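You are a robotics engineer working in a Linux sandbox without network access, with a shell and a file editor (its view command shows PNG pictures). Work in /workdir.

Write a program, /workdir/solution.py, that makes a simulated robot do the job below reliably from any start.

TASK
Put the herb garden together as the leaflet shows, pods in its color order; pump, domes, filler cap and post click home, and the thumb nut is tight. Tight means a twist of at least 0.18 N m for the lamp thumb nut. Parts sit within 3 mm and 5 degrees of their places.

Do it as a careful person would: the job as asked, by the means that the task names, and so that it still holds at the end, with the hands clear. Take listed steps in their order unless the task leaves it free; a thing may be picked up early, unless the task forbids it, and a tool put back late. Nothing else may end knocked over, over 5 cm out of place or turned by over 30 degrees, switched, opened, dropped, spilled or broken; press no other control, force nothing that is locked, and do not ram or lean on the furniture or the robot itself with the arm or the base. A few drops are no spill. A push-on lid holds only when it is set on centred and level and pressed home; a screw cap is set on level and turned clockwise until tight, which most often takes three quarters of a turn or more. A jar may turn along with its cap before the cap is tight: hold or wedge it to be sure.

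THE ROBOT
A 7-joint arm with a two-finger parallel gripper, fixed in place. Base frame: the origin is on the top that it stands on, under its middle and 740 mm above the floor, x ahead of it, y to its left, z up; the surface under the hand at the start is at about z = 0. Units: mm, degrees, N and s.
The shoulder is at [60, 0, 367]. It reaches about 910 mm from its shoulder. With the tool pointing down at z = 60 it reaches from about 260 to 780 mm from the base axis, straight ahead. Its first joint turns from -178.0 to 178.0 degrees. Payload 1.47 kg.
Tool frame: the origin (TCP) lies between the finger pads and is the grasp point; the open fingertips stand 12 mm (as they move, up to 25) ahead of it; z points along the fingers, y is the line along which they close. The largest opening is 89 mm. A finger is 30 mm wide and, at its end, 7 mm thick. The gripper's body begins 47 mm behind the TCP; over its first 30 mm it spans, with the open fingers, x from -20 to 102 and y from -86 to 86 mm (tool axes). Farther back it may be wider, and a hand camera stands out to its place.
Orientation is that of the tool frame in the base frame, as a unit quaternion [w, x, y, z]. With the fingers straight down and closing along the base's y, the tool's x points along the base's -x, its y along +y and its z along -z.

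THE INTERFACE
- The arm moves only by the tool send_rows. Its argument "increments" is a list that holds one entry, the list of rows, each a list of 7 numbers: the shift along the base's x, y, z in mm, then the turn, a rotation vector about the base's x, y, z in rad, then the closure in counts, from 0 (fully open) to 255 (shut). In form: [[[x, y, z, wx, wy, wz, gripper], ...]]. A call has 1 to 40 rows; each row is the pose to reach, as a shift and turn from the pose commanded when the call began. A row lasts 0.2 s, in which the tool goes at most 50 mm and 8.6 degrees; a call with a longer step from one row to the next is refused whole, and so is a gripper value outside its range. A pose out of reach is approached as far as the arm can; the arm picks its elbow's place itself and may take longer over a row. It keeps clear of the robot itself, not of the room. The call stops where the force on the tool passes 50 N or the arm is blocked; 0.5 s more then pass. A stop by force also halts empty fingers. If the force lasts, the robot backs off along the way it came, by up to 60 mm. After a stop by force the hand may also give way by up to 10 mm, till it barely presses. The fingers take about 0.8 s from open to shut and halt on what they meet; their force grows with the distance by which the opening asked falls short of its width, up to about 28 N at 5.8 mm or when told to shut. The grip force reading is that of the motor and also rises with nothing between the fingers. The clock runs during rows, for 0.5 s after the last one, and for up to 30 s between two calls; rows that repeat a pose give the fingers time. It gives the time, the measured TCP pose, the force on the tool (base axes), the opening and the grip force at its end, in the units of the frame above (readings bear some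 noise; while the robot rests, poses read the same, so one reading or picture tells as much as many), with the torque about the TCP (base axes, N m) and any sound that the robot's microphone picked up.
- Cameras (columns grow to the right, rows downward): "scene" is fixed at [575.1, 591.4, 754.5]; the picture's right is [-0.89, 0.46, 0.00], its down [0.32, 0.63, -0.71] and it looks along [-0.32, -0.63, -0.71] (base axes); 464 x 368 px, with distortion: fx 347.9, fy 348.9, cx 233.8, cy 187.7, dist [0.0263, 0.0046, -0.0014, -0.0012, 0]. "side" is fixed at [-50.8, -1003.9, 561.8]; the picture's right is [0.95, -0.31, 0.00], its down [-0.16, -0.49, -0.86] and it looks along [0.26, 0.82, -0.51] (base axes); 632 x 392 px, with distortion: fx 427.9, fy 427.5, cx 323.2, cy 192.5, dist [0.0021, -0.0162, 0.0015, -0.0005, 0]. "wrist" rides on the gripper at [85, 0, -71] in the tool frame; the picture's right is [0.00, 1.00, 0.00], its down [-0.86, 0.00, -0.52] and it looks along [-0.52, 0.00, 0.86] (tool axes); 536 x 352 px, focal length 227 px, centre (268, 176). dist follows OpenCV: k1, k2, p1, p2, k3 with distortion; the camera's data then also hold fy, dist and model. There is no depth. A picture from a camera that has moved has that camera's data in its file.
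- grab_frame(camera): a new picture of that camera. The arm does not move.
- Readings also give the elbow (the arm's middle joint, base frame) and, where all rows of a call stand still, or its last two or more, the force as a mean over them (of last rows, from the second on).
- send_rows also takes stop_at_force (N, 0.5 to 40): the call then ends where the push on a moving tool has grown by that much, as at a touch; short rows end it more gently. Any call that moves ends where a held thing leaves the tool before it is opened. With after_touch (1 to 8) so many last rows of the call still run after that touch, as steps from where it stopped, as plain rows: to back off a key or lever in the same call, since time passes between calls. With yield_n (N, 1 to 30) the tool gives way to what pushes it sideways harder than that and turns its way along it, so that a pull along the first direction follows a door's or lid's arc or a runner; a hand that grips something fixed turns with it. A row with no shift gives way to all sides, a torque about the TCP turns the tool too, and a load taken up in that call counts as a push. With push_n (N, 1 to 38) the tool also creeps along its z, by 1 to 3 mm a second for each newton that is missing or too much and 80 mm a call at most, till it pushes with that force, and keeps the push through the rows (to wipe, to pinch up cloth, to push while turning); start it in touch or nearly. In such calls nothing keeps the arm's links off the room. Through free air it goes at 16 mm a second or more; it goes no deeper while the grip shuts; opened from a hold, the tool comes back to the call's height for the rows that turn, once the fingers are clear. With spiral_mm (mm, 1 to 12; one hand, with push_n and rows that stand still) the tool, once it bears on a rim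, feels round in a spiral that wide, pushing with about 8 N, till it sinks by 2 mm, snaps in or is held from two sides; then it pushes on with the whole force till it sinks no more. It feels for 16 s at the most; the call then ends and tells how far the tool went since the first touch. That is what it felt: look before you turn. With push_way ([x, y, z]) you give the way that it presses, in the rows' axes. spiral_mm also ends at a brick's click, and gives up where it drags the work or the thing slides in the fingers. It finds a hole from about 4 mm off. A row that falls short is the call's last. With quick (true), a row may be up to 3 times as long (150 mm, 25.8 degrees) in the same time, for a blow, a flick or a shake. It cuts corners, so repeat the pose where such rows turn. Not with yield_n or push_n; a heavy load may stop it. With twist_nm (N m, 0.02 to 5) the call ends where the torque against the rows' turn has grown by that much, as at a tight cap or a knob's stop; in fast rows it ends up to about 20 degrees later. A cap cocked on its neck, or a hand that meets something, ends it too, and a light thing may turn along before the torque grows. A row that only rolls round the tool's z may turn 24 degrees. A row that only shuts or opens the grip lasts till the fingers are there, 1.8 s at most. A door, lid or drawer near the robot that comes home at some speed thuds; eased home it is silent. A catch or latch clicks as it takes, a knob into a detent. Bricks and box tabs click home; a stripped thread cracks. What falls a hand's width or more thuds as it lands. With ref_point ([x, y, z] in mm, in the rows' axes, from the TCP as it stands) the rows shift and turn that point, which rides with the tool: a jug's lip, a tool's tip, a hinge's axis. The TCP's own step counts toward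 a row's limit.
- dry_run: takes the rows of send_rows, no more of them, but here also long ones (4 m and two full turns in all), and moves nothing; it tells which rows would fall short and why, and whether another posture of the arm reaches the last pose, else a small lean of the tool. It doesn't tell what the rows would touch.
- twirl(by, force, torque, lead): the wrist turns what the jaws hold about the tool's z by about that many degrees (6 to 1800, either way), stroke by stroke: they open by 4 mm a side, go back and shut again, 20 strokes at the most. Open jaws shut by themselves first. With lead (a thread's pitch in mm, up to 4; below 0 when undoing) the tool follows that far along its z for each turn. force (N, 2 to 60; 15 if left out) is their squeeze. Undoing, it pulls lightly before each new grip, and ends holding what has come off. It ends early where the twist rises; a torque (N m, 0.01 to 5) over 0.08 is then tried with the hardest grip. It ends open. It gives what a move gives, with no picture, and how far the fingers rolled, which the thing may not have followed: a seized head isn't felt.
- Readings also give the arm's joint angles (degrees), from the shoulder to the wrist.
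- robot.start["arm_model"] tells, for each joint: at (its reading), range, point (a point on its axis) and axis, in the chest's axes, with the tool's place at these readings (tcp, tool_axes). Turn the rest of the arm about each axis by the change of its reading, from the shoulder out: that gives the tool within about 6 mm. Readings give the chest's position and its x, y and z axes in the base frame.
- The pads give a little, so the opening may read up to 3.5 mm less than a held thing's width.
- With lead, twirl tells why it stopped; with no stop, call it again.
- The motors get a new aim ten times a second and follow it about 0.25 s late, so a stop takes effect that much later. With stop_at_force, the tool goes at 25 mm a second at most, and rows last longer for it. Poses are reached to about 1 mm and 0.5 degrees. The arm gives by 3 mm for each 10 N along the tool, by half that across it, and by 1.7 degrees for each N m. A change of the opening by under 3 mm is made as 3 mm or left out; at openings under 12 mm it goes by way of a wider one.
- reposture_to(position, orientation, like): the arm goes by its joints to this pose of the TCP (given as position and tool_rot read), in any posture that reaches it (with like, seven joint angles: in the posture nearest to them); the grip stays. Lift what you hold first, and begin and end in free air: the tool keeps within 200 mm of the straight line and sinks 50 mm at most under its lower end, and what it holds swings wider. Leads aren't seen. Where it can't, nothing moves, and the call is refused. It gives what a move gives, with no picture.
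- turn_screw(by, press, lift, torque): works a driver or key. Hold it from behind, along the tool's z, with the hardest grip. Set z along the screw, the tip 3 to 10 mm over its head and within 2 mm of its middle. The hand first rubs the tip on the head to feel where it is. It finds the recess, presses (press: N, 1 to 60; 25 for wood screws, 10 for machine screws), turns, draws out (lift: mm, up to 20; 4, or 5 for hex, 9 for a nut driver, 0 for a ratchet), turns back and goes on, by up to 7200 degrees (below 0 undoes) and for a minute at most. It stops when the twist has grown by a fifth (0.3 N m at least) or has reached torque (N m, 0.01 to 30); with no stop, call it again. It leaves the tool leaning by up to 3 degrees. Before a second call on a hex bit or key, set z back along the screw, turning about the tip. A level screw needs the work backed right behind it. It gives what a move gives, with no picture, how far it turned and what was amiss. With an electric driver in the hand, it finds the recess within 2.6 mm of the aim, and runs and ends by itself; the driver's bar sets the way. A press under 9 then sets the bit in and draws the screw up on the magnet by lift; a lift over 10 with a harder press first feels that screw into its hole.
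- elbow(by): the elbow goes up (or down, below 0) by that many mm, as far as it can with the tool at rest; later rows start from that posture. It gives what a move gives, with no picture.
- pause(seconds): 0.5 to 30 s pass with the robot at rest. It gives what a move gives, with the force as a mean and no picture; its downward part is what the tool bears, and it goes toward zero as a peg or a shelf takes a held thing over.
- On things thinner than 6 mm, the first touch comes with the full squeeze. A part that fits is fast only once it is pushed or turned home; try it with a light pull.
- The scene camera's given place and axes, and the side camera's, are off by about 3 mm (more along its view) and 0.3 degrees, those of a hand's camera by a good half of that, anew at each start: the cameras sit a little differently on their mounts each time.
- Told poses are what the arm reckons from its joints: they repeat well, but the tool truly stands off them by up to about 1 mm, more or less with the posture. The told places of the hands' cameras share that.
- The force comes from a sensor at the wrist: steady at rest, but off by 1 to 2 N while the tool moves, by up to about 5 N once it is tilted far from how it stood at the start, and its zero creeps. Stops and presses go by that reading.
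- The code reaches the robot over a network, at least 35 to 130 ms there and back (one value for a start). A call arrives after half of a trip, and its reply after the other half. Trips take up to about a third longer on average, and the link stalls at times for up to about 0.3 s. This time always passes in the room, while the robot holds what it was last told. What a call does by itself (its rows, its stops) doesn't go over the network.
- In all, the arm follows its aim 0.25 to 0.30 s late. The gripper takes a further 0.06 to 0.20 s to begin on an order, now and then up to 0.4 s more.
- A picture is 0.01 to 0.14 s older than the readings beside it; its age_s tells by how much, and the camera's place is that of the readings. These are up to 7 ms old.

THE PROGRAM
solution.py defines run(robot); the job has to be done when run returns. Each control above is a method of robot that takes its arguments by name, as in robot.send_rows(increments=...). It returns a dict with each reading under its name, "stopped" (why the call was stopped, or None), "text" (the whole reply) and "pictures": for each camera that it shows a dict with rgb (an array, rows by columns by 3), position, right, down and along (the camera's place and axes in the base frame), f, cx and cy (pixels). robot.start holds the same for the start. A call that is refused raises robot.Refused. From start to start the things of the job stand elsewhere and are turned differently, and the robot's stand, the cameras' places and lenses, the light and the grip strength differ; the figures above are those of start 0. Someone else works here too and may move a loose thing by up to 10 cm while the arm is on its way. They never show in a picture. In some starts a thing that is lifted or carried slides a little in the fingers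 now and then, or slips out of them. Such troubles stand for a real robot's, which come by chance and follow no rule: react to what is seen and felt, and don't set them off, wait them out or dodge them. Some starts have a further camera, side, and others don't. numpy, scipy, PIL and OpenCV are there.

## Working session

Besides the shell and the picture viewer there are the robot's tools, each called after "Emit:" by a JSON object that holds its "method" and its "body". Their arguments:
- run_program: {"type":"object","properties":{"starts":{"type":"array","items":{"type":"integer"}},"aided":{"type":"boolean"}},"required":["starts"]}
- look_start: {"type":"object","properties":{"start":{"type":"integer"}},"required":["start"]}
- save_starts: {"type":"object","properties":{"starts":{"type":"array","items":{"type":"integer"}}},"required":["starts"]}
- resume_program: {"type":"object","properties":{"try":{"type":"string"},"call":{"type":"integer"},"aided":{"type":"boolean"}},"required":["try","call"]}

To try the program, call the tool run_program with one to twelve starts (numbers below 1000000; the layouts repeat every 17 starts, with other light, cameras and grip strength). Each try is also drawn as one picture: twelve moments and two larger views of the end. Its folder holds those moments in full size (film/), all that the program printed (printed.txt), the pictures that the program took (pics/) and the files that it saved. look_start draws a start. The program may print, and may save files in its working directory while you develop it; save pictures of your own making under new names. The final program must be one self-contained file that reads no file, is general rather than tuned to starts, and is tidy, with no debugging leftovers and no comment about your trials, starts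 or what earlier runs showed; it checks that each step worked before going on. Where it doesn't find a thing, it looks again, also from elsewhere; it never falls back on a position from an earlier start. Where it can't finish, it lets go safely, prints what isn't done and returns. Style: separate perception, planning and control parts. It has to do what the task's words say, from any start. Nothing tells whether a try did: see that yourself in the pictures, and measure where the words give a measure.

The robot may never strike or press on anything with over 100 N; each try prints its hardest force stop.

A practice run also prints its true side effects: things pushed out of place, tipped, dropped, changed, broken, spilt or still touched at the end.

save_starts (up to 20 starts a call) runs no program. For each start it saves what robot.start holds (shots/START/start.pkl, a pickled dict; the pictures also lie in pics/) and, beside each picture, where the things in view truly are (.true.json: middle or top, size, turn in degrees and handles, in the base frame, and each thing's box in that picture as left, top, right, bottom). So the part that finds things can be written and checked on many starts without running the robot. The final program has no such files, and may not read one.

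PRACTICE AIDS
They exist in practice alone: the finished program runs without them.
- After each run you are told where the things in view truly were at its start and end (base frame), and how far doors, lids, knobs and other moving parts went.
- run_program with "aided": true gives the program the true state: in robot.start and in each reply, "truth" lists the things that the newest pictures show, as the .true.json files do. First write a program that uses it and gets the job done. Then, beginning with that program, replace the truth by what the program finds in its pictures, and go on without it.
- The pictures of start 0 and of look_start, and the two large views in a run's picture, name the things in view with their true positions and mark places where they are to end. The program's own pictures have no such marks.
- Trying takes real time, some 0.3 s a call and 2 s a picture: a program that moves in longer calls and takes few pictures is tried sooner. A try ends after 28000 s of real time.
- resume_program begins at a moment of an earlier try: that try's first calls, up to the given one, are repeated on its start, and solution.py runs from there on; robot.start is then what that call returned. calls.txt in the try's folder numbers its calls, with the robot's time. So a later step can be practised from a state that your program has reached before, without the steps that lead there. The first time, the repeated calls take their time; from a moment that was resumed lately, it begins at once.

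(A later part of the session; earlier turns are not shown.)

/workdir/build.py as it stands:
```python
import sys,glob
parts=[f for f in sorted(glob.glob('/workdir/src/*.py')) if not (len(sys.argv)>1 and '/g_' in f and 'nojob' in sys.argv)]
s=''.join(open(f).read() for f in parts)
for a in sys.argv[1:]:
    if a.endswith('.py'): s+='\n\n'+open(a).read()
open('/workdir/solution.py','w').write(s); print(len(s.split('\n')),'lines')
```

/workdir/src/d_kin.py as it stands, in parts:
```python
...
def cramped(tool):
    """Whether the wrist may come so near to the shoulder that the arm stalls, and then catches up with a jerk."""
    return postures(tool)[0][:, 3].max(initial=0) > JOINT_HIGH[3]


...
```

```bash
cd /workdir && (OMP_NUM_THREADS=1 timeout 1500 python3 p1.py 0 16 7 11 4 1 2 3 5 > a.log 2>&1 &) ; OMP_NUM_THREADS=1 timeout 570 python3 p1.py 6 8 9 10 12 13 14 15 > b.log 2>&1; cat a.log b.log
```

```text
0 183 pump(stage):1.3/12[42+0s] pump:3.0/12[22+0s] press-pump:1.8/12 deck:2.4/22 bask:1.6/12[8+0s] gree:1.6/12 dome:1.9/22[30+0s] press-dome:0.8/22 dome:1.8/22[20+0s] press-dome:1.1/12 dome:1.5/12[11+1s] press-dome:0.6/12 gaug:2.2/22[9+0s] lamp:2.7/0
16 115 pump:1.9/0 press-pump:0.9/12 deck:2.9/22 bask:2.4/12 dome:1.5/12[29+0s] dome:1.6/12[23+0s] dome:1.5/0[16+1s] lamp:2.9/12
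7 109 pump:1.7/0 deck:2.6/22 bask:1.5/12 dome:1.6/12[31+0s] press-dome:0.7/12 dome:1.5/12[21+0s] dome:1.3/12[11+0s] lamp:2.8/12
11 81 pump(stage):0.8/12[14+0s] deck:none dome:1.4/12[17+0s] dome:1.3/0[10+0s] dome:1.7/22 lamp:2.4/12 thum(stage):1.1/22
6 91 dome:1.7/12[25+0s] press-dome:0.7/12 dome:1.4/12[13+0s] dome:1.6/12 lamp:1.8/12 thum(stage):0.7/12
8 76 pump:2.0/0 bask:2.7/22 yell:2.5/22 dome:1.4/0[29+0s] dome:0.9/0[8+0s]
9 52 bask:2.0/22 dome:1.0/0[8+0s] dome:1.2/0[10+0s]
10 70 yell(stage):1.9/32 dome:1.4/0[13+0s] dome:1.4/0[7+0s] dome:2.1/22[10+0s] lamp:2.0/0 thum(stage):1.1/12
12 90 dome:1.8/12[34+0s] press-dome:0.9/12 dome:1.4/0[19+0s] gaug:none post:none lamp:1.6/12 thum(stage):0.7/12
13 92 deck(stage):0.9/0[24+0s] deck:2.4/12 dome:1.3/0[15+0s] dome:1.5/0[14+0s] gaug:none press-fill:0.8/12 post:none
14 59 bask:2.1/22 gree:1.9/22 dome:1.4/0[17+0s] dome:2.0/12[7+0s] gaug:none post:none
```

```bash
cd /workdir && (OMP_NUM_THREADS=1 timeout 560 python3 mock.py 5 block:post drop:pump:1 > c1.log 2>&1; tail -12 c1.log | cut -c1-200); tail -5 a.log; tail -2 b.log
```

```text
pump: the part has left the fingers
post: the part stops 23 mm above its seat
post: the part stops 23 mm above its seat
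The herb garden is put together.
7 109 pump:1.7/0 deck:2.6/22 bask:1.5/12 dome:1.6/12[31+0s] press-dome:0.7/12 dome:1.5/12[21+0s] dome:1.3/12[11+0s] lamp:2.8/12
11 81 pump(stage):0.8/12[14+0s] deck:none dome:1.4/12[17+0s] dome:1.3/0[10+0s] dome:1.7/22 lamp:2.4/12 thum(stage):1.1/22
4 116 pump(stage):0.7/12[20+0s] pump:1.5/0 deck:1.7/22 red :1.9/22 dome:1.6/12[25+0s] press-dome:0.7/12 dome:1.5/12[18+0s] dome:1.3/12[9+1s] lamp:2.7/12
1 51 bask:2.8/32 gree(stage):2.6/32 yell:1.9/22 dome:1.0/0[9+0s] lamp:2.0/12
2 57 pump(stage):2.0/32 red :1.5/22 dome:2.0/12[8+0s] lamp:1.5/12 thum(stage):2.4/32
13 92 deck(stage):0.9/0[24+0s] deck:2.4/12 dome:1.3/0[15+0s] dome:1.5/0[14+0s] gaug:none press-fill:0.8/12 post:none
14 59 bask:2.1/22 gree:1.9/22 dome:1.4/0[17+0s] dome:2.0/12[7+0s] gaug:none post:none
```

```bash
cd /workdir && cat x_fault.py
python3 build.py x_debug.py; tail -3 a.log
```

```text
# practice only: lets parts fall in mid-carry
_RNG=[None]; _DROP=set()
_app=Job.approach
def _approach(self,stop):
    arm=self.arm
    if self.load and _DROP:
        _DROP.clear(); u=_RNG[0].random()
        st=route(arm.joints,stop.way_in[-1],self.hand,[*self.scene.things,OVER_PARTS])
        if st:
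            tools=[forward(q)[3] for a,b in zip([arm.joints,*st],st) for q in joint_line(a,b)]
            n=int(u*len(tools))+1; passed=np.cumsum([len(joint_line(a,b)) for a,b in zip([arm.joints,*st],st)])
            k=int((passed<max(n-8,0)).sum())
            for q in st[:k]: arm.swing(q)
            rest=[arm.tool]+tools[(passed[k-1] if k else 0):n]
            rest=[t for a,b in zip(rest,rest[1:]) for t in between(a,b,45,8)] or [arm.tool]
            if len(rest)>6: arm.follow(rest[:-6]); rest=rest[-6:]
            w,c=arm.held_width,arm.closure; arm.held_width=None; back=arm.tool[:3,:3].T; rest[:1]=between(arm.tool,rest[0],48,8.4)
            rows=[[*(t[:3,3]-arm.tool[:3,3]),*rotvec(t[:3,:3]@back),counts_for(w+12) if i>=len(rest)-3 else c] for i,t in enumerate(rest)]
            arm._call('send_rows',increments=[np.array(rows).tolist()]); note('FAULT',self.load.kind.name,np.round(arm.tool[:3,3]),'u%.1f'%u)
            arm.closure=counts_for(w+12); arm._rows([arm.tool]); raise Dropped('the part has left the fingers')
    return _app(self,stop)
Job.approach=_approach
def _tp(r,b,self):
    k=_CUR[0]; key={'green pod':'basil','purple pod':'chive','yellow pod':'dill','red pod':'thyme'}.get(k.name,k.name.split()[-1]) if k else '?'
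    for t in _TRUTH[0] or ():
        if key in t['name'] and (t.get('tilt',0)>4): note('    truth pic',_N[0],t['name'],t['centre'],'tilt',t.get('tilt'),'yaw',t['yaw'])
_CUR=[None]; _wrap(Arm,'picture',_tp)
_STEP=[None]
_PLANS=[('pump','deck','basket 1','green pod','dome 1'),('pump','deck','gauge','filler cap'),('post','lamp','thumb nut')]
def _run(robot):
    job=Job(robot); seed=int(np.sum(robot.start.get('pictures',{'wrist':{'rgb':1}})['wrist']['rgb'])); _RNG[0]=np.random.default_rng(seed)
    job.attempt('survey',job.survey,3); res=[]; plan=_PLANS[_WHICH[seed%len(_WHICH)]]
    for step in job.steps:
        if step.name not in plan or any(b.part is None for b in step.bases): continue
        if step.kind not in _NODROP and not (plan is _PLANS[1] and step.kind is DECK): _DROP.add(1)
        _CUR[0]=step.kind; _STEP[0]=step; t0=_N[1]
        ok=job.attempt(step.name,functools.partial(job.advance,step),6); note('RESULT',step.name,ok,round(_N[1]-t0))
        if not ok:
            res.append(step.name); job.attempt('standing down',job.stand_down,3); job.lost_at=None
            if step.part: job.unseat(step); job.lost_at=None
    _print('failed:',res)
_NODROP=(); _WHICH=(0,1,2)
def print(*a,**k): note('PRINT',*a)
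2914 lines
4 116 pump(stage):0.7/12[20+0s] pump:1.5/0 deck:1.7/22 red :1.9/22 dome:1.6/12[25+0s] press-dome:0.7/12 dome:1.5/12[18+0s] dome:1.3/12[9+1s] lamp:2.7/12
1 51 bask:2.8/32 gree(stage):2.6/32 yell:1.9/22 dome:1.0/0[9+0s] lamp:2.0/12
2 57 pump(stage):2.0/32 red :1.5/22 dome:2.0/12[8+0s] lamp:1.5/12 thum(stage):2.4/32
```

Emit:
{"method": "run_program", "body": {"starts": [85,84,92,89,79,69,70,71], "aided": true}}

```text
start 85: the program ran to its end; ended at 1572 s after 840 calls; force stops 0; side effects: none; picture: runs/038_start85/film.png
truly, at the start (base frame, mm): herb garden tank middle [250.0, -92.0, 44.0], turned -84.0 degrees; planting deck middle [315.0, 165.0, 18.0], turned 0.0 degrees; grow basket middle [-5.0, -373.0, 29.0], turned -31.0 degrees; basil seed pod middle [396.0, -467.0, 32.0], turned 131.0 degrees; grow basket middle [165.0, -299.0, 29.0], turned -177.0 degrees; chive seed pod middle [558.0, -347.0, 32.0], turned -111.0 degrees; grow basket middle [129.0, -492.0, 29.0], turned -76.0 degrees; dill seed pod middle [62.0, -473.0, 32.0], turned 69.0 degrees; grow basket middle [222.0, -417.0, 29.0], turned 53.0 degrees; thyme seed pod middle [137.0, -605.0, 32.0], turned 112.0 degrees; water gauge middle [397.0, -383.0, 57.0], turned -94.0 degrees; grow lamp middle [438.0, -95.0, 12.0], turned -95.0 degrees; water pump middle [101.0, -229.0, 20.0], turned -152.0 degrees; grow dome middle [203.0, 290.0, 19.0], turned -69.0 degrees; grow dome middle [314.0, 334.0, 19.0], turned -168.0 degrees; grow dome middle [435.0, 313.0, 19.0], turned 102.0 degrees
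truly, at the end (base frame, mm): herb garden tank middle [250.0, -92.0, 44.0], turned -84.0 degrees; planting deck middle [234.0, -94.0, 97.0], turned -84.0 degrees; grow basket middle [251.0, -57.0, 79.0], turned 62.0 degrees; basil seed pod middle [246.0, 16.0, 86.0], turned -179.0 degrees; grow basket middle [267.0, -199.0, 79.0], turned -173.0 degrees; chive seed pod middle [252.0, -56.0, 86.0], turned -49.0 degrees; grow basket middle [259.0, -128.0, 79.0], turned -26.0 degrees; dill seed pod middle [259.0, -128.0, 86.0], turned 136.0 degrees; grow basket middle [245.0, 16.0, 79.0], turned 118.0 degrees; thyme seed pod middle [266.0, -198.0, 86.0], turned -93.0 degrees; water gauge middle [188.0, 9.0, 81.0], turned -27.0 degrees; grow lamp middle [282.0, -88.0, 232.0], turned -85.0 degrees; water pump middle [229.0, -94.0, 31.0], turned -84.0 degrees; grow dome middle [259.0, -128.0, 114.0], turned -173.0 degrees; grow dome middle [245.0, 16.0, 114.0], turned 138.0 degrees; grow dome middle [251.0, -57.0, 114.0], turned 37.0 degrees
dome 2: the part does not click and stands 5.8 mm above its seat
The herb garden is put together.

start 84: the program ran to its end; ended at 1345 s after 688 calls; force stops 0; side effects: none; picture: runs/038_start84/film.png
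truly, at the start (base frame, mm): herb garden tank middle [280.0, -97.0, 44.0], turned -93.0 degrees; planting deck middle [237.0, 165.0, 18.0], turned -2.0 degrees; grow basket middle [123.0, -164.0, 29.0], turned 65.0 degrees; basil seed pod middle [474.0, -420.0, 32.0], turned 49.0 degrees; grow basket middle [200.0, -455.0, 29.0], turned -43.0 degrees; chive seed pod middle [447.0, -478.0, 32.0], turned -72.0 degrees; grow basket middle [146.0, -258.0, 29.0], turned -8.0 degrees; dill seed pod middle [424.0, -606.0, 32.0], turned -90.0 degrees; grow basket middle [265.0, -632.0, 29.0], turned 120.0 degrees; thyme seed pod middle [134.0, -539.0, 32.0], turned 25.0 degrees; water gauge middle [397.0, -397.0, 57.0], turned -95.0 degrees; grow lamp middle [438.0, -96.0, 12.0], turned -91.0 degrees; water pump middle [224.0, -368.0, 20.0], turned -143.0 degrees; grow dome middle [375.0, 354.0, 19.0], turned -126.0 degrees; grow dome middle [178.0, 330.0, 19.0], turned -114.0 degrees; grow dome middle [233.0, 405.0, 19.0], turned 93.0 degrees
truly, at the end (base frame, mm): herb garden tank middle [279.0, -97.0, 44.0], turned -93.0 degrees; planting deck middle [263.0, -96.0, 97.0], turned -93.0 degrees; grow basket middle [278.0, -204.0, 79.0], turned 94.0 degrees; basil seed pod middle [293.0, 11.0, 86.0], turned 75.0 degrees; grow basket middle [293.0, 11.0, 79.0], turned 13.0 degrees; chive seed pod middle [288.0, -59.0, 86.0], turned -63.0 degrees; grow basket middle [288.0, -60.0, 79.0], turned 94.0 degrees; dill seed pod middle [283.0, -133.0, 86.0], turned 72.0 degrees; grow basket middle [283.0, -134.0, 79.0], turned 56.0 degrees; thyme seed pod middle [279.0, -205.0, 86.0], turned 75.0 degrees; water gauge middle [235.0, 15.0, 81.0], turned -39.0 degrees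; grow lamp middle [311.0, -99.0, 232.0], turned -94.0 degrees; water pump middle [259.0, -96.0, 31.0], turned -93.0 degrees; grow dome middle [288.0, -60.0, 114.0], turned 147.0 degrees; grow dome middle [283.0, -134.0, 114.0], turned 122.0 degrees; grow dome middle [293.0, 11.0, 114.0], turned 27.0 degrees
red pod: the part has left the fingers
The herb garden is put together.

start 92: the program ran to its end; ended at 1373 s after 718 calls; force stops 0; side effects: none; picture: runs/038_start92/film.png
truly, at the start (base frame, mm): herb garden tank middle [287.0, -93.0, 44.0], turned -88.0 degrees; planting deck middle [240.0, 169.0, 18.0], turned -3.0 degrees; grow basket middle [247.0, -313.0, 29.0], turned -91.0 degrees; basil seed pod middle [144.0, -401.0, 32.0], turned 59.0 degrees; grow basket middle [208.0, -634.0, 29.0], turned 100.0 degrees; chive seed pod middle [481.0, -461.0, 32.0], turned -76.0 degrees; grow basket middle [117.0, -187.0, 29.0], turned -46.0 degrees; dill seed pod middle [381.0, -624.0, 32.0], turned 76.0 degrees; grow basket middle [412.0, -517.0, 29.0], turned -113.0 degrees; thyme seed pod middle [127.0, -282.0, 32.0], turned -117.0 degrees; water gauge middle [423.0, -380.0, 57.0], turned -79.0 degrees; grow lamp middle [446.0, -121.0, 12.0], turned -92.0 degrees; water pump middle [50.0, -409.0, 20.0], turned -119.0 degrees; grow dome middle [158.0, 322.0, 19.0], turned 104.0 degrees; grow dome middle [237.0, 354.0, 19.0], turned 74.0 degrees; grow dome middle [514.0, 243.0, 19.0], turned -127.0 degrees
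truly, at the end (base frame, mm): herb garden tank middle [288.0, -93.0, 44.0], turned -87.0 degrees; planting deck middle [272.0, -94.0, 97.0], turned -87.0 degrees; grow basket middle [290.0, 15.0, 79.0], turned -28.0 degrees; basil seed pod middle [290.0, 15.0, 86.0], turned 137.0 degrees; grow basket middle [296.0, -129.0, 79.0], turned 132.0 degrees; chive seed pod middle [293.0, -55.0, 86.0], turned -74.0 degrees; grow basket middle [299.0, -201.0, 79.0], turned 17.0 degrees; dill seed pod middle [296.0, -129.0, 86.0], turned -12.0 degrees; grow basket middle [292.0, -56.0, 79.0], turned 54.0 degrees; thyme seed pod middle [300.0, -200.0, 86.0], turned -57.0 degrees; water gauge middle [233.0, 12.0, 81.0], turned -18.0 degrees; grow lamp middle [319.0, -91.0, 232.0], turned -89.0 degrees; water pump middle [267.0, -94.0, 31.0], turned -87.0 degrees; grow dome middle [299.0, -201.0, 114.0], turned -103.0 degrees; grow dome middle [290.0, 15.0, 114.0], turned 17.0 degrees; grow dome middle [296.0, -129.0, 114.0], turned -5.0 degrees
basket 2: the jaws shut to 0 mm instead of 40 mm
The herb garden is put together.

start 89: the program ran to its end; ended at 1271 s after 726 calls; force stops 0; side effects: none; picture: runs/038_start89/film.png
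truly, at the start (base frame, mm): herb garden tank middle [281.0, -114.0, 44.0], turned -88.0 degrees; planting deck middle [294.0, 159.0, 18.0], turned 3.0 degrees; grow basket middle [214.0, -333.0, 29.0], turned 58.0 degrees; basil seed pod middle [449.0, -270.0, 32.0], turned 34.0 degrees; grow basket middle [28.0, -324.0, 29.0], turned 169.0 degrees; chive seed pod middle [177.0, -511.0, 32.0], turned 105.0 degrees; grow basket middle [224.0, -437.0, 29.0], turned -83.0 degrees; dill seed pod middle [98.0, -556.0, 32.0], turned -90.0 degrees; grow basket middle [352.0, -660.0, 29.0], turned 106.0 degrees; thyme seed pod middle [90.0, -168.0, 32.0], turned 133.0 degrees; water gauge middle [406.0, -418.0, 57.0], turned -94.0 degrees; grow lamp middle [443.0, -98.0, 12.0], turned -90.0 degrees; water pump middle [495.0, -582.0, 20.0], turned 138.0 degrees; grow dome middle [67.0, 291.0, 19.0], turned -62.0 degrees; grow dome middle [167.0, 319.0, 19.0], turned 6.0 degrees; grow dome middle [559.0, 229.0, 19.0], turned -129.0 degrees
truly, at the end (base frame, mm): herb garden tank middle [282.0, -113.0, 44.0], turned -88.0 degrees; planting deck middle [266.0, -113.0, 97.0], turned -88.0 degrees; grow basket middle [288.0, -77.0, 79.0], turned 107.0 degrees; basil seed pod middle [284.0, -4.0, 86.0], turned -9.0 degrees; grow basket middle [290.0, -149.0, 79.0], turned -173.0 degrees; chive seed pod middle [289.0, -76.0, 86.0], turned -56.0 degrees; grow basket middle [285.0, -4.0, 79.0], turned -20.0 degrees; dill seed pod middle [290.0, -150.0, 86.0], turned -88.0 degrees; grow basket middle [293.0, -221.0, 79.0], turned -14.0 degrees; thyme seed pod middle [293.0, -222.0, 86.0], turned 164.0 degrees; water gauge middle [227.0, -7.0, 81.0], turned -44.0 degrees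; grow lamp middle [313.0, -112.0, 232.0], turned -89.0 degrees; water pump middle [261.0, -114.0, 31.0], turned 92.0 degrees; grow dome middle [290.0, -149.0, 114.0], turned 161.0 degrees; grow dome middle [288.0, -77.0, 114.0], turned -116.0 degrees; grow dome middle [293.0, -221.0, 114.0], turned 68.0 degrees
The herb garden is put together.

start 79: the program ran to its end; ended at 782 s after 227 calls; force stops 0; side effects: none; picture: runs/038_start79/film.png
truly, at the start (base frame, mm): herb garden tank middle [327.0, 64.0, 44.0], turned -46.0 degrees; planting deck middle [176.0, 256.0, 18.0], turned 46.0 degrees; grow basket middle [406.0, -166.0, 29.0], turned 99.0 degrees; basil seed pod middle [558.0, -258.0, 32.0], turned -74.0 degrees; grow basket middle [750.0, -330.0, 29.0], turned -139.0 degrees; chive seed pod middle [619.0, -357.0, 32.0], turned 105.0 degrees; grow basket middle [748.0, 53.0, 29.0], turned 110.0 degrees; dill seed pod middle [452.0, -233.0, 32.0], turned 65.0 degrees; grow basket middle [695.0, -265.0, 29.0], turned -72.0 degrees; thyme seed pod middle [592.0, 52.0, 32.0], turned -41.0 degrees; water gauge middle [670.0, -65.0, 57.0], turned -43.0 degrees; grow lamp middle [463.0, 159.0, 12.0], turned -43.0 degrees; water pump middle [512.0, -209.0, 20.0], turned -40.0 degrees; grow dome middle [144.0, 380.0, 19.0], turned -47.0 degrees; grow dome middle [-66.0, 249.0, 19.0], turned -158.0 degrees; grow dome middle [303.0, 454.0, 19.0], turned 139.0 degrees
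truly, at the end (base frame, mm): herb garden tank middle [327.0, 64.0, 44.0], turned -46.0 degrees; planting deck middle [176.0, 256.0, 18.0], turned 46.0 degrees; grow basket middle [406.0, -166.0, 29.0], turned 99.0 degrees; basil seed pod middle [558.0, -258.0, 32.0], turned -74.0 degrees; grow basket middle [750.0, -330.0, 29.0], turned -139.0 degrees; chive seed pod middle [619.0, -357.0, 32.0], turned 105.0 degrees; grow basket middle [748.0, 53.0, 29.0], turned 110.0 degrees; dill seed pod middle [452.0, -233.0, 32.0], turned 65.0 degrees; grow basket middle [695.0, -265.0, 29.0], turned -72.0 degrees; thyme seed pod middle [592.0, 52.0, 32.0], turned -41.0 degrees; water gauge middle [670.0, -65.0, 57.0], turned -43.0 degrees; grow lamp middle [463.0, 159.0, 12.0], turned -43.0 degrees; water pump middle [312.0, 49.0, 31.0], turned 134.0 degrees; grow dome middle [144.0, 380.0, 19.0], turned -47.0 degrees; grow dome middle [-66.0, 249.0, 19.0], turned -158.0 degrees; grow dome middle [303.0, 454.0, 19.0], turned 139.0 degrees
deck: no part for it can be found and reached
deck: no part for it can be found and reached
deck: no part for it can be found and reached
deck: no part for it can be found and reached
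deck: no part for it can be found and reached
deck: no part for it can be found and reached
deck: no part for it can be found and reached
deck: no part for it can be found and reached
deck: no part for it can be found and reached
deck: no part for it can be found and reached
deck: no part for it can be found and reached
deck: no part for it can be found and reached
Not done: deck, basket 1, basket 2, basket 3, basket 4, green pod, purple pod, yellow pod, red pod, dome 1, dome 2, dome 3, dome 4, gauge, filler cap, post, lamp, thumb nut.

start 69: the program ran to its end; ended at 1216 s after 699 calls; force stops 0; side effects: none; picture: runs/038_start69/film.png
truly, at the start (base frame, mm): herb garden tank middle [413.0, -7.0, 44.0], turned -44.0 degrees; planting deck middle [256.0, 214.0, 18.0], turned 50.0 degrees; grow basket middle [494.0, -366.0, 29.0], turned -99.0 degrees; basil seed pod middle [853.0, -187.0, 32.0], turned 165.0 degrees; grow basket middle [282.0, -138.0, 29.0], turned -11.0 degrees; chive seed pod middle [422.0, -195.0, 32.0], turned 116.0 degrees; grow basket middle [605.0, -245.0, 29.0], turned -54.0 degrees; dill seed pod middle [805.0, -253.0, 32.0], turned -149.0 degrees; grow basket middle [750.0, -435.0, 29.0], turned 48.0 degrees; thyme seed pod middle [779.0, 4.0, 32.0], turned -132.0 degrees; water gauge middle [721.0, -157.0, 57.0], turned -50.0 degrees; grow lamp middle [535.0, 97.0, 12.0], turned -45.0 degrees; water pump middle [641.0, -388.0, 20.0], turned 134.0 degrees; grow dome middle [103.0, 401.0, 19.0], turned 59.0 degrees; grow dome middle [93.0, 258.0, 19.0], turned 173.0 degrees; grow dome middle [153.0, 320.0, 19.0], turned -41.0 degrees
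truly, at the end (base frame, mm): herb garden tank middle [413.0, -7.0, 44.0], turned -44.0 degrees; planting deck middle [402.0, -19.0, 97.0], turned -44.0 degrees; grow basket middle [339.0, 73.0, 79.0], turned -178.0 degrees; basil seed pod middle [340.0, 74.0, 86.0], turned -28.0 degrees; grow basket middle [444.0, -28.0, 79.0], turned -86.0 degrees; chive seed pod middle [391.0, 22.0, 86.0], turned 1.0 degrees; grow basket middle [391.0, 23.0, 79.0], turned -89.0 degrees; dill seed pod middle [444.0, -27.0, 86.0], turned 121.0 degrees; grow basket middle [495.0, -78.0, 79.0], turned -26.0 degrees; thyme seed pod middle [494.0, -77.0, 86.0], turned 169.0 degrees; water gauge middle [300.0, 32.0, 81.0], turned 69.0 degrees; grow lamp middle [435.0, 16.0, 232.0], turned -45.0 degrees; water pump middle [398.0, -22.0, 31.0], turned 136.0 degrees; grow dome middle [339.0, 73.0, 114.0], turned 90.0 degrees; grow dome middle [495.0, -78.0, 114.0], turned 68.0 degrees; grow dome middle [444.0, -28.0, 114.0], turned -116.0 degrees
basket 1: the jaws shut to 0 mm instead of 40 mm
The herb garden is put together.

start 70: the program ran to its end; ended at 1201 s after 699 calls; force stops 0; side effects: none; picture: runs/038_start70/film.png
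truly, at the start (base frame, mm): herb garden tank middle [281.0, -306.0, 44.0], turned -82.0 degrees; planting deck middle [311.0, -39.0, 18.0], turned -7.0 degrees; grow basket middle [202.0, -528.0, 29.0], turned -91.0 degrees; basil seed pod middle [180.0, -681.0, 32.0], turned 87.0 degrees; grow basket middle [-2.0, -498.0, 29.0], turned -29.0 degrees; chive seed pod middle [103.0, -359.0, 32.0], turned 18.0 degrees; grow basket middle [113.0, -608.0, 29.0], turned 131.0 degrees; dill seed pod middle [444.0, -657.0, 32.0], turned 105.0 degrees; grow basket middle [215.0, -608.0, 29.0], turned 4.0 degrees; thyme seed pod middle [500.0, -628.0, 32.0], turned -170.0 degrees; water gauge middle [424.0, -583.0, 57.0], turned -97.0 degrees; grow lamp middle [446.0, -310.0, 12.0], turned -90.0 degrees; water pump middle [254.0, -782.0, 20.0], turned 100.0 degrees; grow dome middle [346.0, 228.0, 19.0], turned 1.0 degrees; grow dome middle [222.0, 102.0, 19.0], turned -114.0 degrees; grow dome middle [349.0, 119.0, 19.0], turned -117.0 degrees
truly, at the end (base frame, mm): herb garden tank middle [282.0, -306.0, 44.0], turned -82.0 degrees; planting deck middle [266.0, -308.0, 97.0], turned -83.0 degrees; grow basket middle [283.0, -270.0, 79.0], turned 172.0 degrees; basil seed pod middle [274.0, -198.0, 86.0], turned 79.0 degrees; grow basket middle [274.0, -198.0, 79.0], turned -82.0 degrees; chive seed pod middle [283.0, -270.0, 86.0], turned -20.0 degrees; grow basket middle [293.0, -341.0, 79.0], turned -116.0 degrees; dill seed pod middle [293.0, -342.0, 86.0], turned -155.0 degrees; grow basket middle [301.0, -413.0, 79.0], turned -68.0 degrees; thyme seed pod middle [302.0, -413.0, 86.0], turned 170.0 degrees; water gauge middle [217.0, -204.0, 81.0], turned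 -27.0 degrees; grow lamp middle [313.0, -301.0, 232.0], turned -83.0 degrees; water pump middle [261.0, -308.0, 31.0], turned -83.0 degrees; grow dome middle [283.0, -270.0, 114.0], turned -97.0 degrees; grow dome middle [301.0, -413.0, 114.0], turned 117.0 degrees; grow dome middle [293.0, -341.0, 114.0], turned -156.0 degrees
deck: the fingers met something on their way to the part
The herb garden is put together.

start 71: the program ran to its end; ended at 1203 s after 677 calls; force stops 0; side effects: none; picture: runs/038_start71/film.png
truly, at the start (base frame, mm): herb garden tank middle [332.0, 56.0, 44.0], turned -37.0 degrees; planting deck middle [188.0, 275.0, 18.0], turned 45.0 degrees; grow basket middle [581.0, -232.0, 29.0], turned 34.0 degrees; basil seed pod middle [698.0, -325.0, 32.0], turned -178.0 degrees; grow basket middle [696.0, 4.0, 29.0], turned 169.0 degrees; chive seed pod middle [402.0, -298.0, 32.0], turned 78.0 degrees; grow basket middle [261.0, -330.0, 29.0], turned 53.0 degrees; dill seed pod middle [467.0, -267.0, 32.0], turned 151.0 degrees; grow basket middle [753.0, -158.0, 29.0], turned 14.0 degrees; thyme seed pod middle [801.0, -13.0, 32.0], turned 168.0 degrees; water gauge middle [644.0, -64.0, 57.0], turned -42.0 degrees; grow lamp middle [464.0, 167.0, 12.0], turned -45.0 degrees; water pump middle [552.0, -450.0, 20.0], turned -135.0 degrees; grow dome middle [-20.0, 339.0, 19.0], turned 173.0 degrees; grow dome middle [115.0, 505.0, 19.0], turned 85.0 degrees; grow dome middle [65.0, 378.0, 19.0], turned 180.0 degrees
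truly, at the end (base frame, mm): herb garden tank middle [332.0, 56.0, 44.0], turned -37.0 degrees; planting deck middle [323.0, 43.0, 97.0], turned -37.0 degrees; grow basket middle [308.0, 82.0, 79.0], turned 102.0 degrees; basil seed pod middle [250.0, 125.0, 86.0], turned 27.0 degrees; grow basket middle [364.0, 39.0, 79.0], turned 134.0 degrees; chive seed pod middle [308.0, 83.0, 86.0], turned -123.0 degrees; grow basket middle [249.0, 125.0, 79.0], turned 153.0 degrees; dill seed pod middle [365.0, 40.0, 86.0], turned -152.0 degrees; grow basket middle [423.0, -4.0, 79.0], turned 173.0 degrees; thyme seed pod middle [423.0, -4.0, 86.0], turned 56.0 degrees; water gauge middle [215.0, 79.0, 81.0], turned 39.0 degrees; grow lamp middle [351.0, 82.0, 232.0], turned -37.0 degrees; water pump middle [320.0, 39.0, 31.0], turned -38.0 degrees; grow dome middle [308.0, 82.0, 114.0], turned 107.0 degrees; grow dome middle [364.0, 39.0, 114.0], turned -112.0 degrees; grow dome middle [249.0, 125.0, 114.0], turned 142.0 degrees
The herb garden is put together.
```

```bash
cd /workdir; grep -v "cand pic" runs/038_start79/log.txt | cut -c1-170 | sed -n 1,45p; grep "cand pic" runs/038_start79/log.txt | head -5; cat a.log | tail -3
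```

```text
[  40  191] survey 14 pics lack [] ['green pod', 'purple pod', 'yellow pod', 'red pod'] mount [2.0, 1.49, 1.45, 0.25, 0.07, -0.03]
[  40  236] plan pump ('0.8 tilt 12 at', [511.0, -211.0], 'stage lean 0', 'lean 0')
[  75  256]   sight pic 15 pump m0.68 s0.79 n54 d [0.5 0.9] -0.1
[  80  259]   feel True off [-0.2 -0.2  0.1] z39.0 F[ 0. -0.  0.] w52.0 
[  82  260]   grasp z39.1 F[ 0. -1.  0.] w36.0 
[  89  268]   slide [ 0.1  0.2 -0.1] [ 0.5 -0.  -0. ] s0.76 n76
[  94  273]   feel True off [0.1 0.2 0.3] z59.5 F[-0. -0. -0.] w36.0 
[  99  276]   feel False off [-0.6  0.1  8. ] z39.2 F[0. 0. 1.] w36.0 : the force on the
[ 102  279] plan pump ('1.2 tilt 0 at', [345.0, -330.0], '', 'lean 0')
[ 108  284]   sight pic 19 pump m0.54 s0.72 n62 d [-0.8 -0.2] -0.0
[ 113  287]   feel True off [ 0.4 -0.3  0.1] z39.4 F[-0.  0.  0.] w68.0 
[ 116  289]   grasp z39.5 F[-0.  0.  1.] w52.0 
[ 124  298]   slide [-0.2 -0.7  0.7] [ 0.7 -0.7 -0. ] s0.59 n84
[ 124  298]   garden pic 22 True s0.82 n248 tank [0.3 0.2] 0.0 base [0.3 0.2]
[ 137  308]   feel True off [ 0.   0.3 -0.4] z60.4 F[-0.  0.  0.] w52.0 
[ 142  312]   feel False off [0.3 0.1 5.2] z52.0 F[-0. -0.  2.] w52.0 : the force on the
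[ 151  322]    reply snap None w 52.0 
[ 151  323]   bear 22.0 k8.8 moved [-0.2  0.  -1.5] [[0,2,4],[0,1,4],[0,0,5],[-1,1,10],[-1,-1,14],[-1,0,12],[-1,0,15],[-2,0,18],[-2,0,18],[0,-1,18],[-1,2,18],[2,3,2]]
[ 154  348] plan deck None
[ 154  348] PRINT deck: no part for it can be found and reached
[ 154  348]  look_for deck [175.5 254.5  17.5]
[ 182  364]   garden pic 25 True s0.82 n285 tank [-0.2 -0.2] 0.0 base [-0.2 -0.2]
[ 197  387]  looked; lack []
[ 197  403] plan deck None
[ 197  420] plan deck None
[ 197  420] PRINT deck: no part for it can be found and reached
[ 197  420]  look_for deck [175.7 254.6  17.5]
[ 241  443]   garden pic 31 True s0.83 n290 tank [ 0.1 -0. ] 0.0 base [ 0.1 -0. ]
[ 256  466]  looked; lack []
[ 256  481] plan deck None
[ 256  496] plan deck None
[ 256  496] PRINT deck: no part for it can be found and reached
[ 256  496]  look_for deck [175.6 254.8  17.5]
[ 299  518]   garden pic 37 True s0.83 n285 tank [-0.1  0. ] -0.1 base [-0.1  0. ]
[ 314  540]  looked; lack []
[ 314  554] plan deck None
[ 314  568] plan deck None
[ 314  568] PRINT deck: no part for it can be found and reached
[ 314  568]  look_for deck [175.6 254.6  17.5]
[ 358  591]   garden pic 43 True s0.82 n289 tank [ 0. -0.] 0.0 base [ 0. -0.]
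[ 373  615]  looked; lack []
[ 373  635] plan deck None
[ 373  663] plan deck None
[ 373  663] PRINT deck: no part for it can be found and reached
[ 373  663]  look_for deck [175.6 254.7  17.5]
[ 182  371]    cand pic 25 3 views deck m0.82 s0.86 [176. 255.  18.] lean 0
[ 182  371]    cand pic 25 3 views deck m0.82 s0.86 [176. 255.  18.] lean 0
[ 182  371]    cand pic 25 3 views deck m0.79 s0.35 [180. 260.  18.] lean 0
[ 197  387]    cand pic 28 6 views deck m0.87 s0.84 [176. 255.  18.] lean 0
[ 197  387]    cand pic 28 6 views deck m0.86 s0.83 [176. 255.  18.] lean 0
2 57 pump(stage):2.0/32 red :1.5/22 dome:2.0/12[8+0s] lamp:1.5/12 thum(stage):2.4/32
3 113 dome:1.6/12[28+0s] press-dome:0.7/12 dome:1.4/12[18+1s] gaug:1.5/22[9+1s] lamp:2.2/0[4+6s]
5 201 pump:1.4/0[9+1s] deck:2.1/12[16+0s] bask:1.9/22[3+5s] purp:2.3/22[15+2s] dome:1.1/0[66+2s] dome:0.8/0[7+1s] dome:0.9/0[8+1s] dome:1.3/12[8+1s] fill:2.0/22 lamp:1.8/0
```

```bash
cd /workdir && for s in 85 84 92 89 69 70 71; do echo "== $s: post/gauge feels $(awk '/plan post/{f=1} /plan lamp/{f=0} f' runs/038_start$s/log.txt | grep -c 'feel False') $(awk '/plan gauge/{f=1} /plan filler/{f=0} f' runs/038_start$s/log.txt | grep -c 'feel False')"; grep -B4 "PRINT" runs/038_start$s/log.txt | grep -v "put together" | grep -vE "twirl|top |off \[.* w0.0" | cut -c1-150 | head -12; done; grep -h "blocked\|limit" runs/038_*/log.txt | cut -c1-200
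```

```text
== 85: post/gauge feels 2 1
[ 745 1062]   sight pic 77 dome m0.89 s0.55 n67 d [-1.7  1.4] 0.0
[ 745 1062]  press dome 2
[ 757 1077] PRINT dome 2: the part does not click and stands 5.8 mm above its seat
--
[1559 2503]    reply None the twist at the wrist rose to the torque asked for w 44.5 
== 84: post/gauge feels 1 3
[ 476  606]   sight pic 59 red pod m0.70 s0.89 n87 d [ 0.2 -0.3] 0.0
[ 482  608]   feel True off [-0.1 -0.2 -0.2] z79.0 F[ 0. -0.  1.] w46.1 
[ 485  610]   grasp z80.0 F[ 1. -1.  1.] w29.5 
[ 487  612]    reply None stopped in row 5: the held thing left the tool; the commanded pose is now the measured one w 0.0 
[ 487  612] PRINT red pod: the part has left the fingers
--
[1330 2109]    reply None the twist at the wrist rose to the torque asked for w 44.4 
== 92: post/gauge feels 1 1
[ 226  369]   sight pic 29 basket m0.77 s0.69 n97 d [-0.2 -0.2] 0.0
[ 226  372] plan basket 2 ('0.9 tilt 12 at', [413.0, -518.0], '', 'lean 0')
[ 234  377]   sight pic 30 basket m0.73 s0.74 n136 d [-0.7  0.4] 0.0
[ 240  381]   feel True off [-1.4 -0.3  0.6] z73.0 F[-0. -0. -0.] w56.1 
[ 243  382] PRINT basket 2: the jaws shut to 0 mm instead of 40 mm
--
[1361 2039]    reply None the twist at the wrist rose to the torque asked for w 44.4 
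== 89: post/gauge feels 1 2
[1259 1998]    reply None the twist at the wrist rose to the torque asked for w 44.4 
== 69: post/gauge feels 2 1
[ 163  299]   sight pic 24 deck m0.70 s0.69 n149 d [ 0.2 -0. ] -0.1
[ 163  300] plan basket 1 ('0.3 tilt 0 at', [494.0, -365.0], '', 'lean 0')
[ 168  303]   sight pic 25 basket m0.67 s0.76 n130 d [-0.1  0.7] 0.0
[ 173  306]   feel True off [-0.2 -0.8 -0.6] z69.8 F[0. 0. 0.] w56.4 
[ 176  308] PRINT basket 1: the jaws shut to 0 mm instead of 40 mm
--
[1200 1769]    reply None the twist at the wrist rose to the torque asked for w 45.6 
== 70: post/gauge feels 1 1
[ 166  282] plan deck ('1.0 tilt 0 at', [311.0, -39.0], '', 'lean 0')
[ 168  284]   swing off [-12.  -0.  12.  -0.  -1.  -0.   1.]
[ 173  287]   sight pic 23 deck m0.82 s0.76 n148 d [-0.5 -0.3] 0.0
[ 181  292]   feel False off [ 0.5 -0.2 16.8] z60.2 F[ 0. -0.  0.] w28.2 : the force on the
[ 181  292] PRINT deck: the fingers met something on their way to the part
--
[1185 1727]    reply None the twist at the wrist rose to the torque asked for w 44.5 
== 71: post/gauge feels 2 1
[1188 1923]    reply None the twist at the wrist rose to the torque asked for w 44.5 
```

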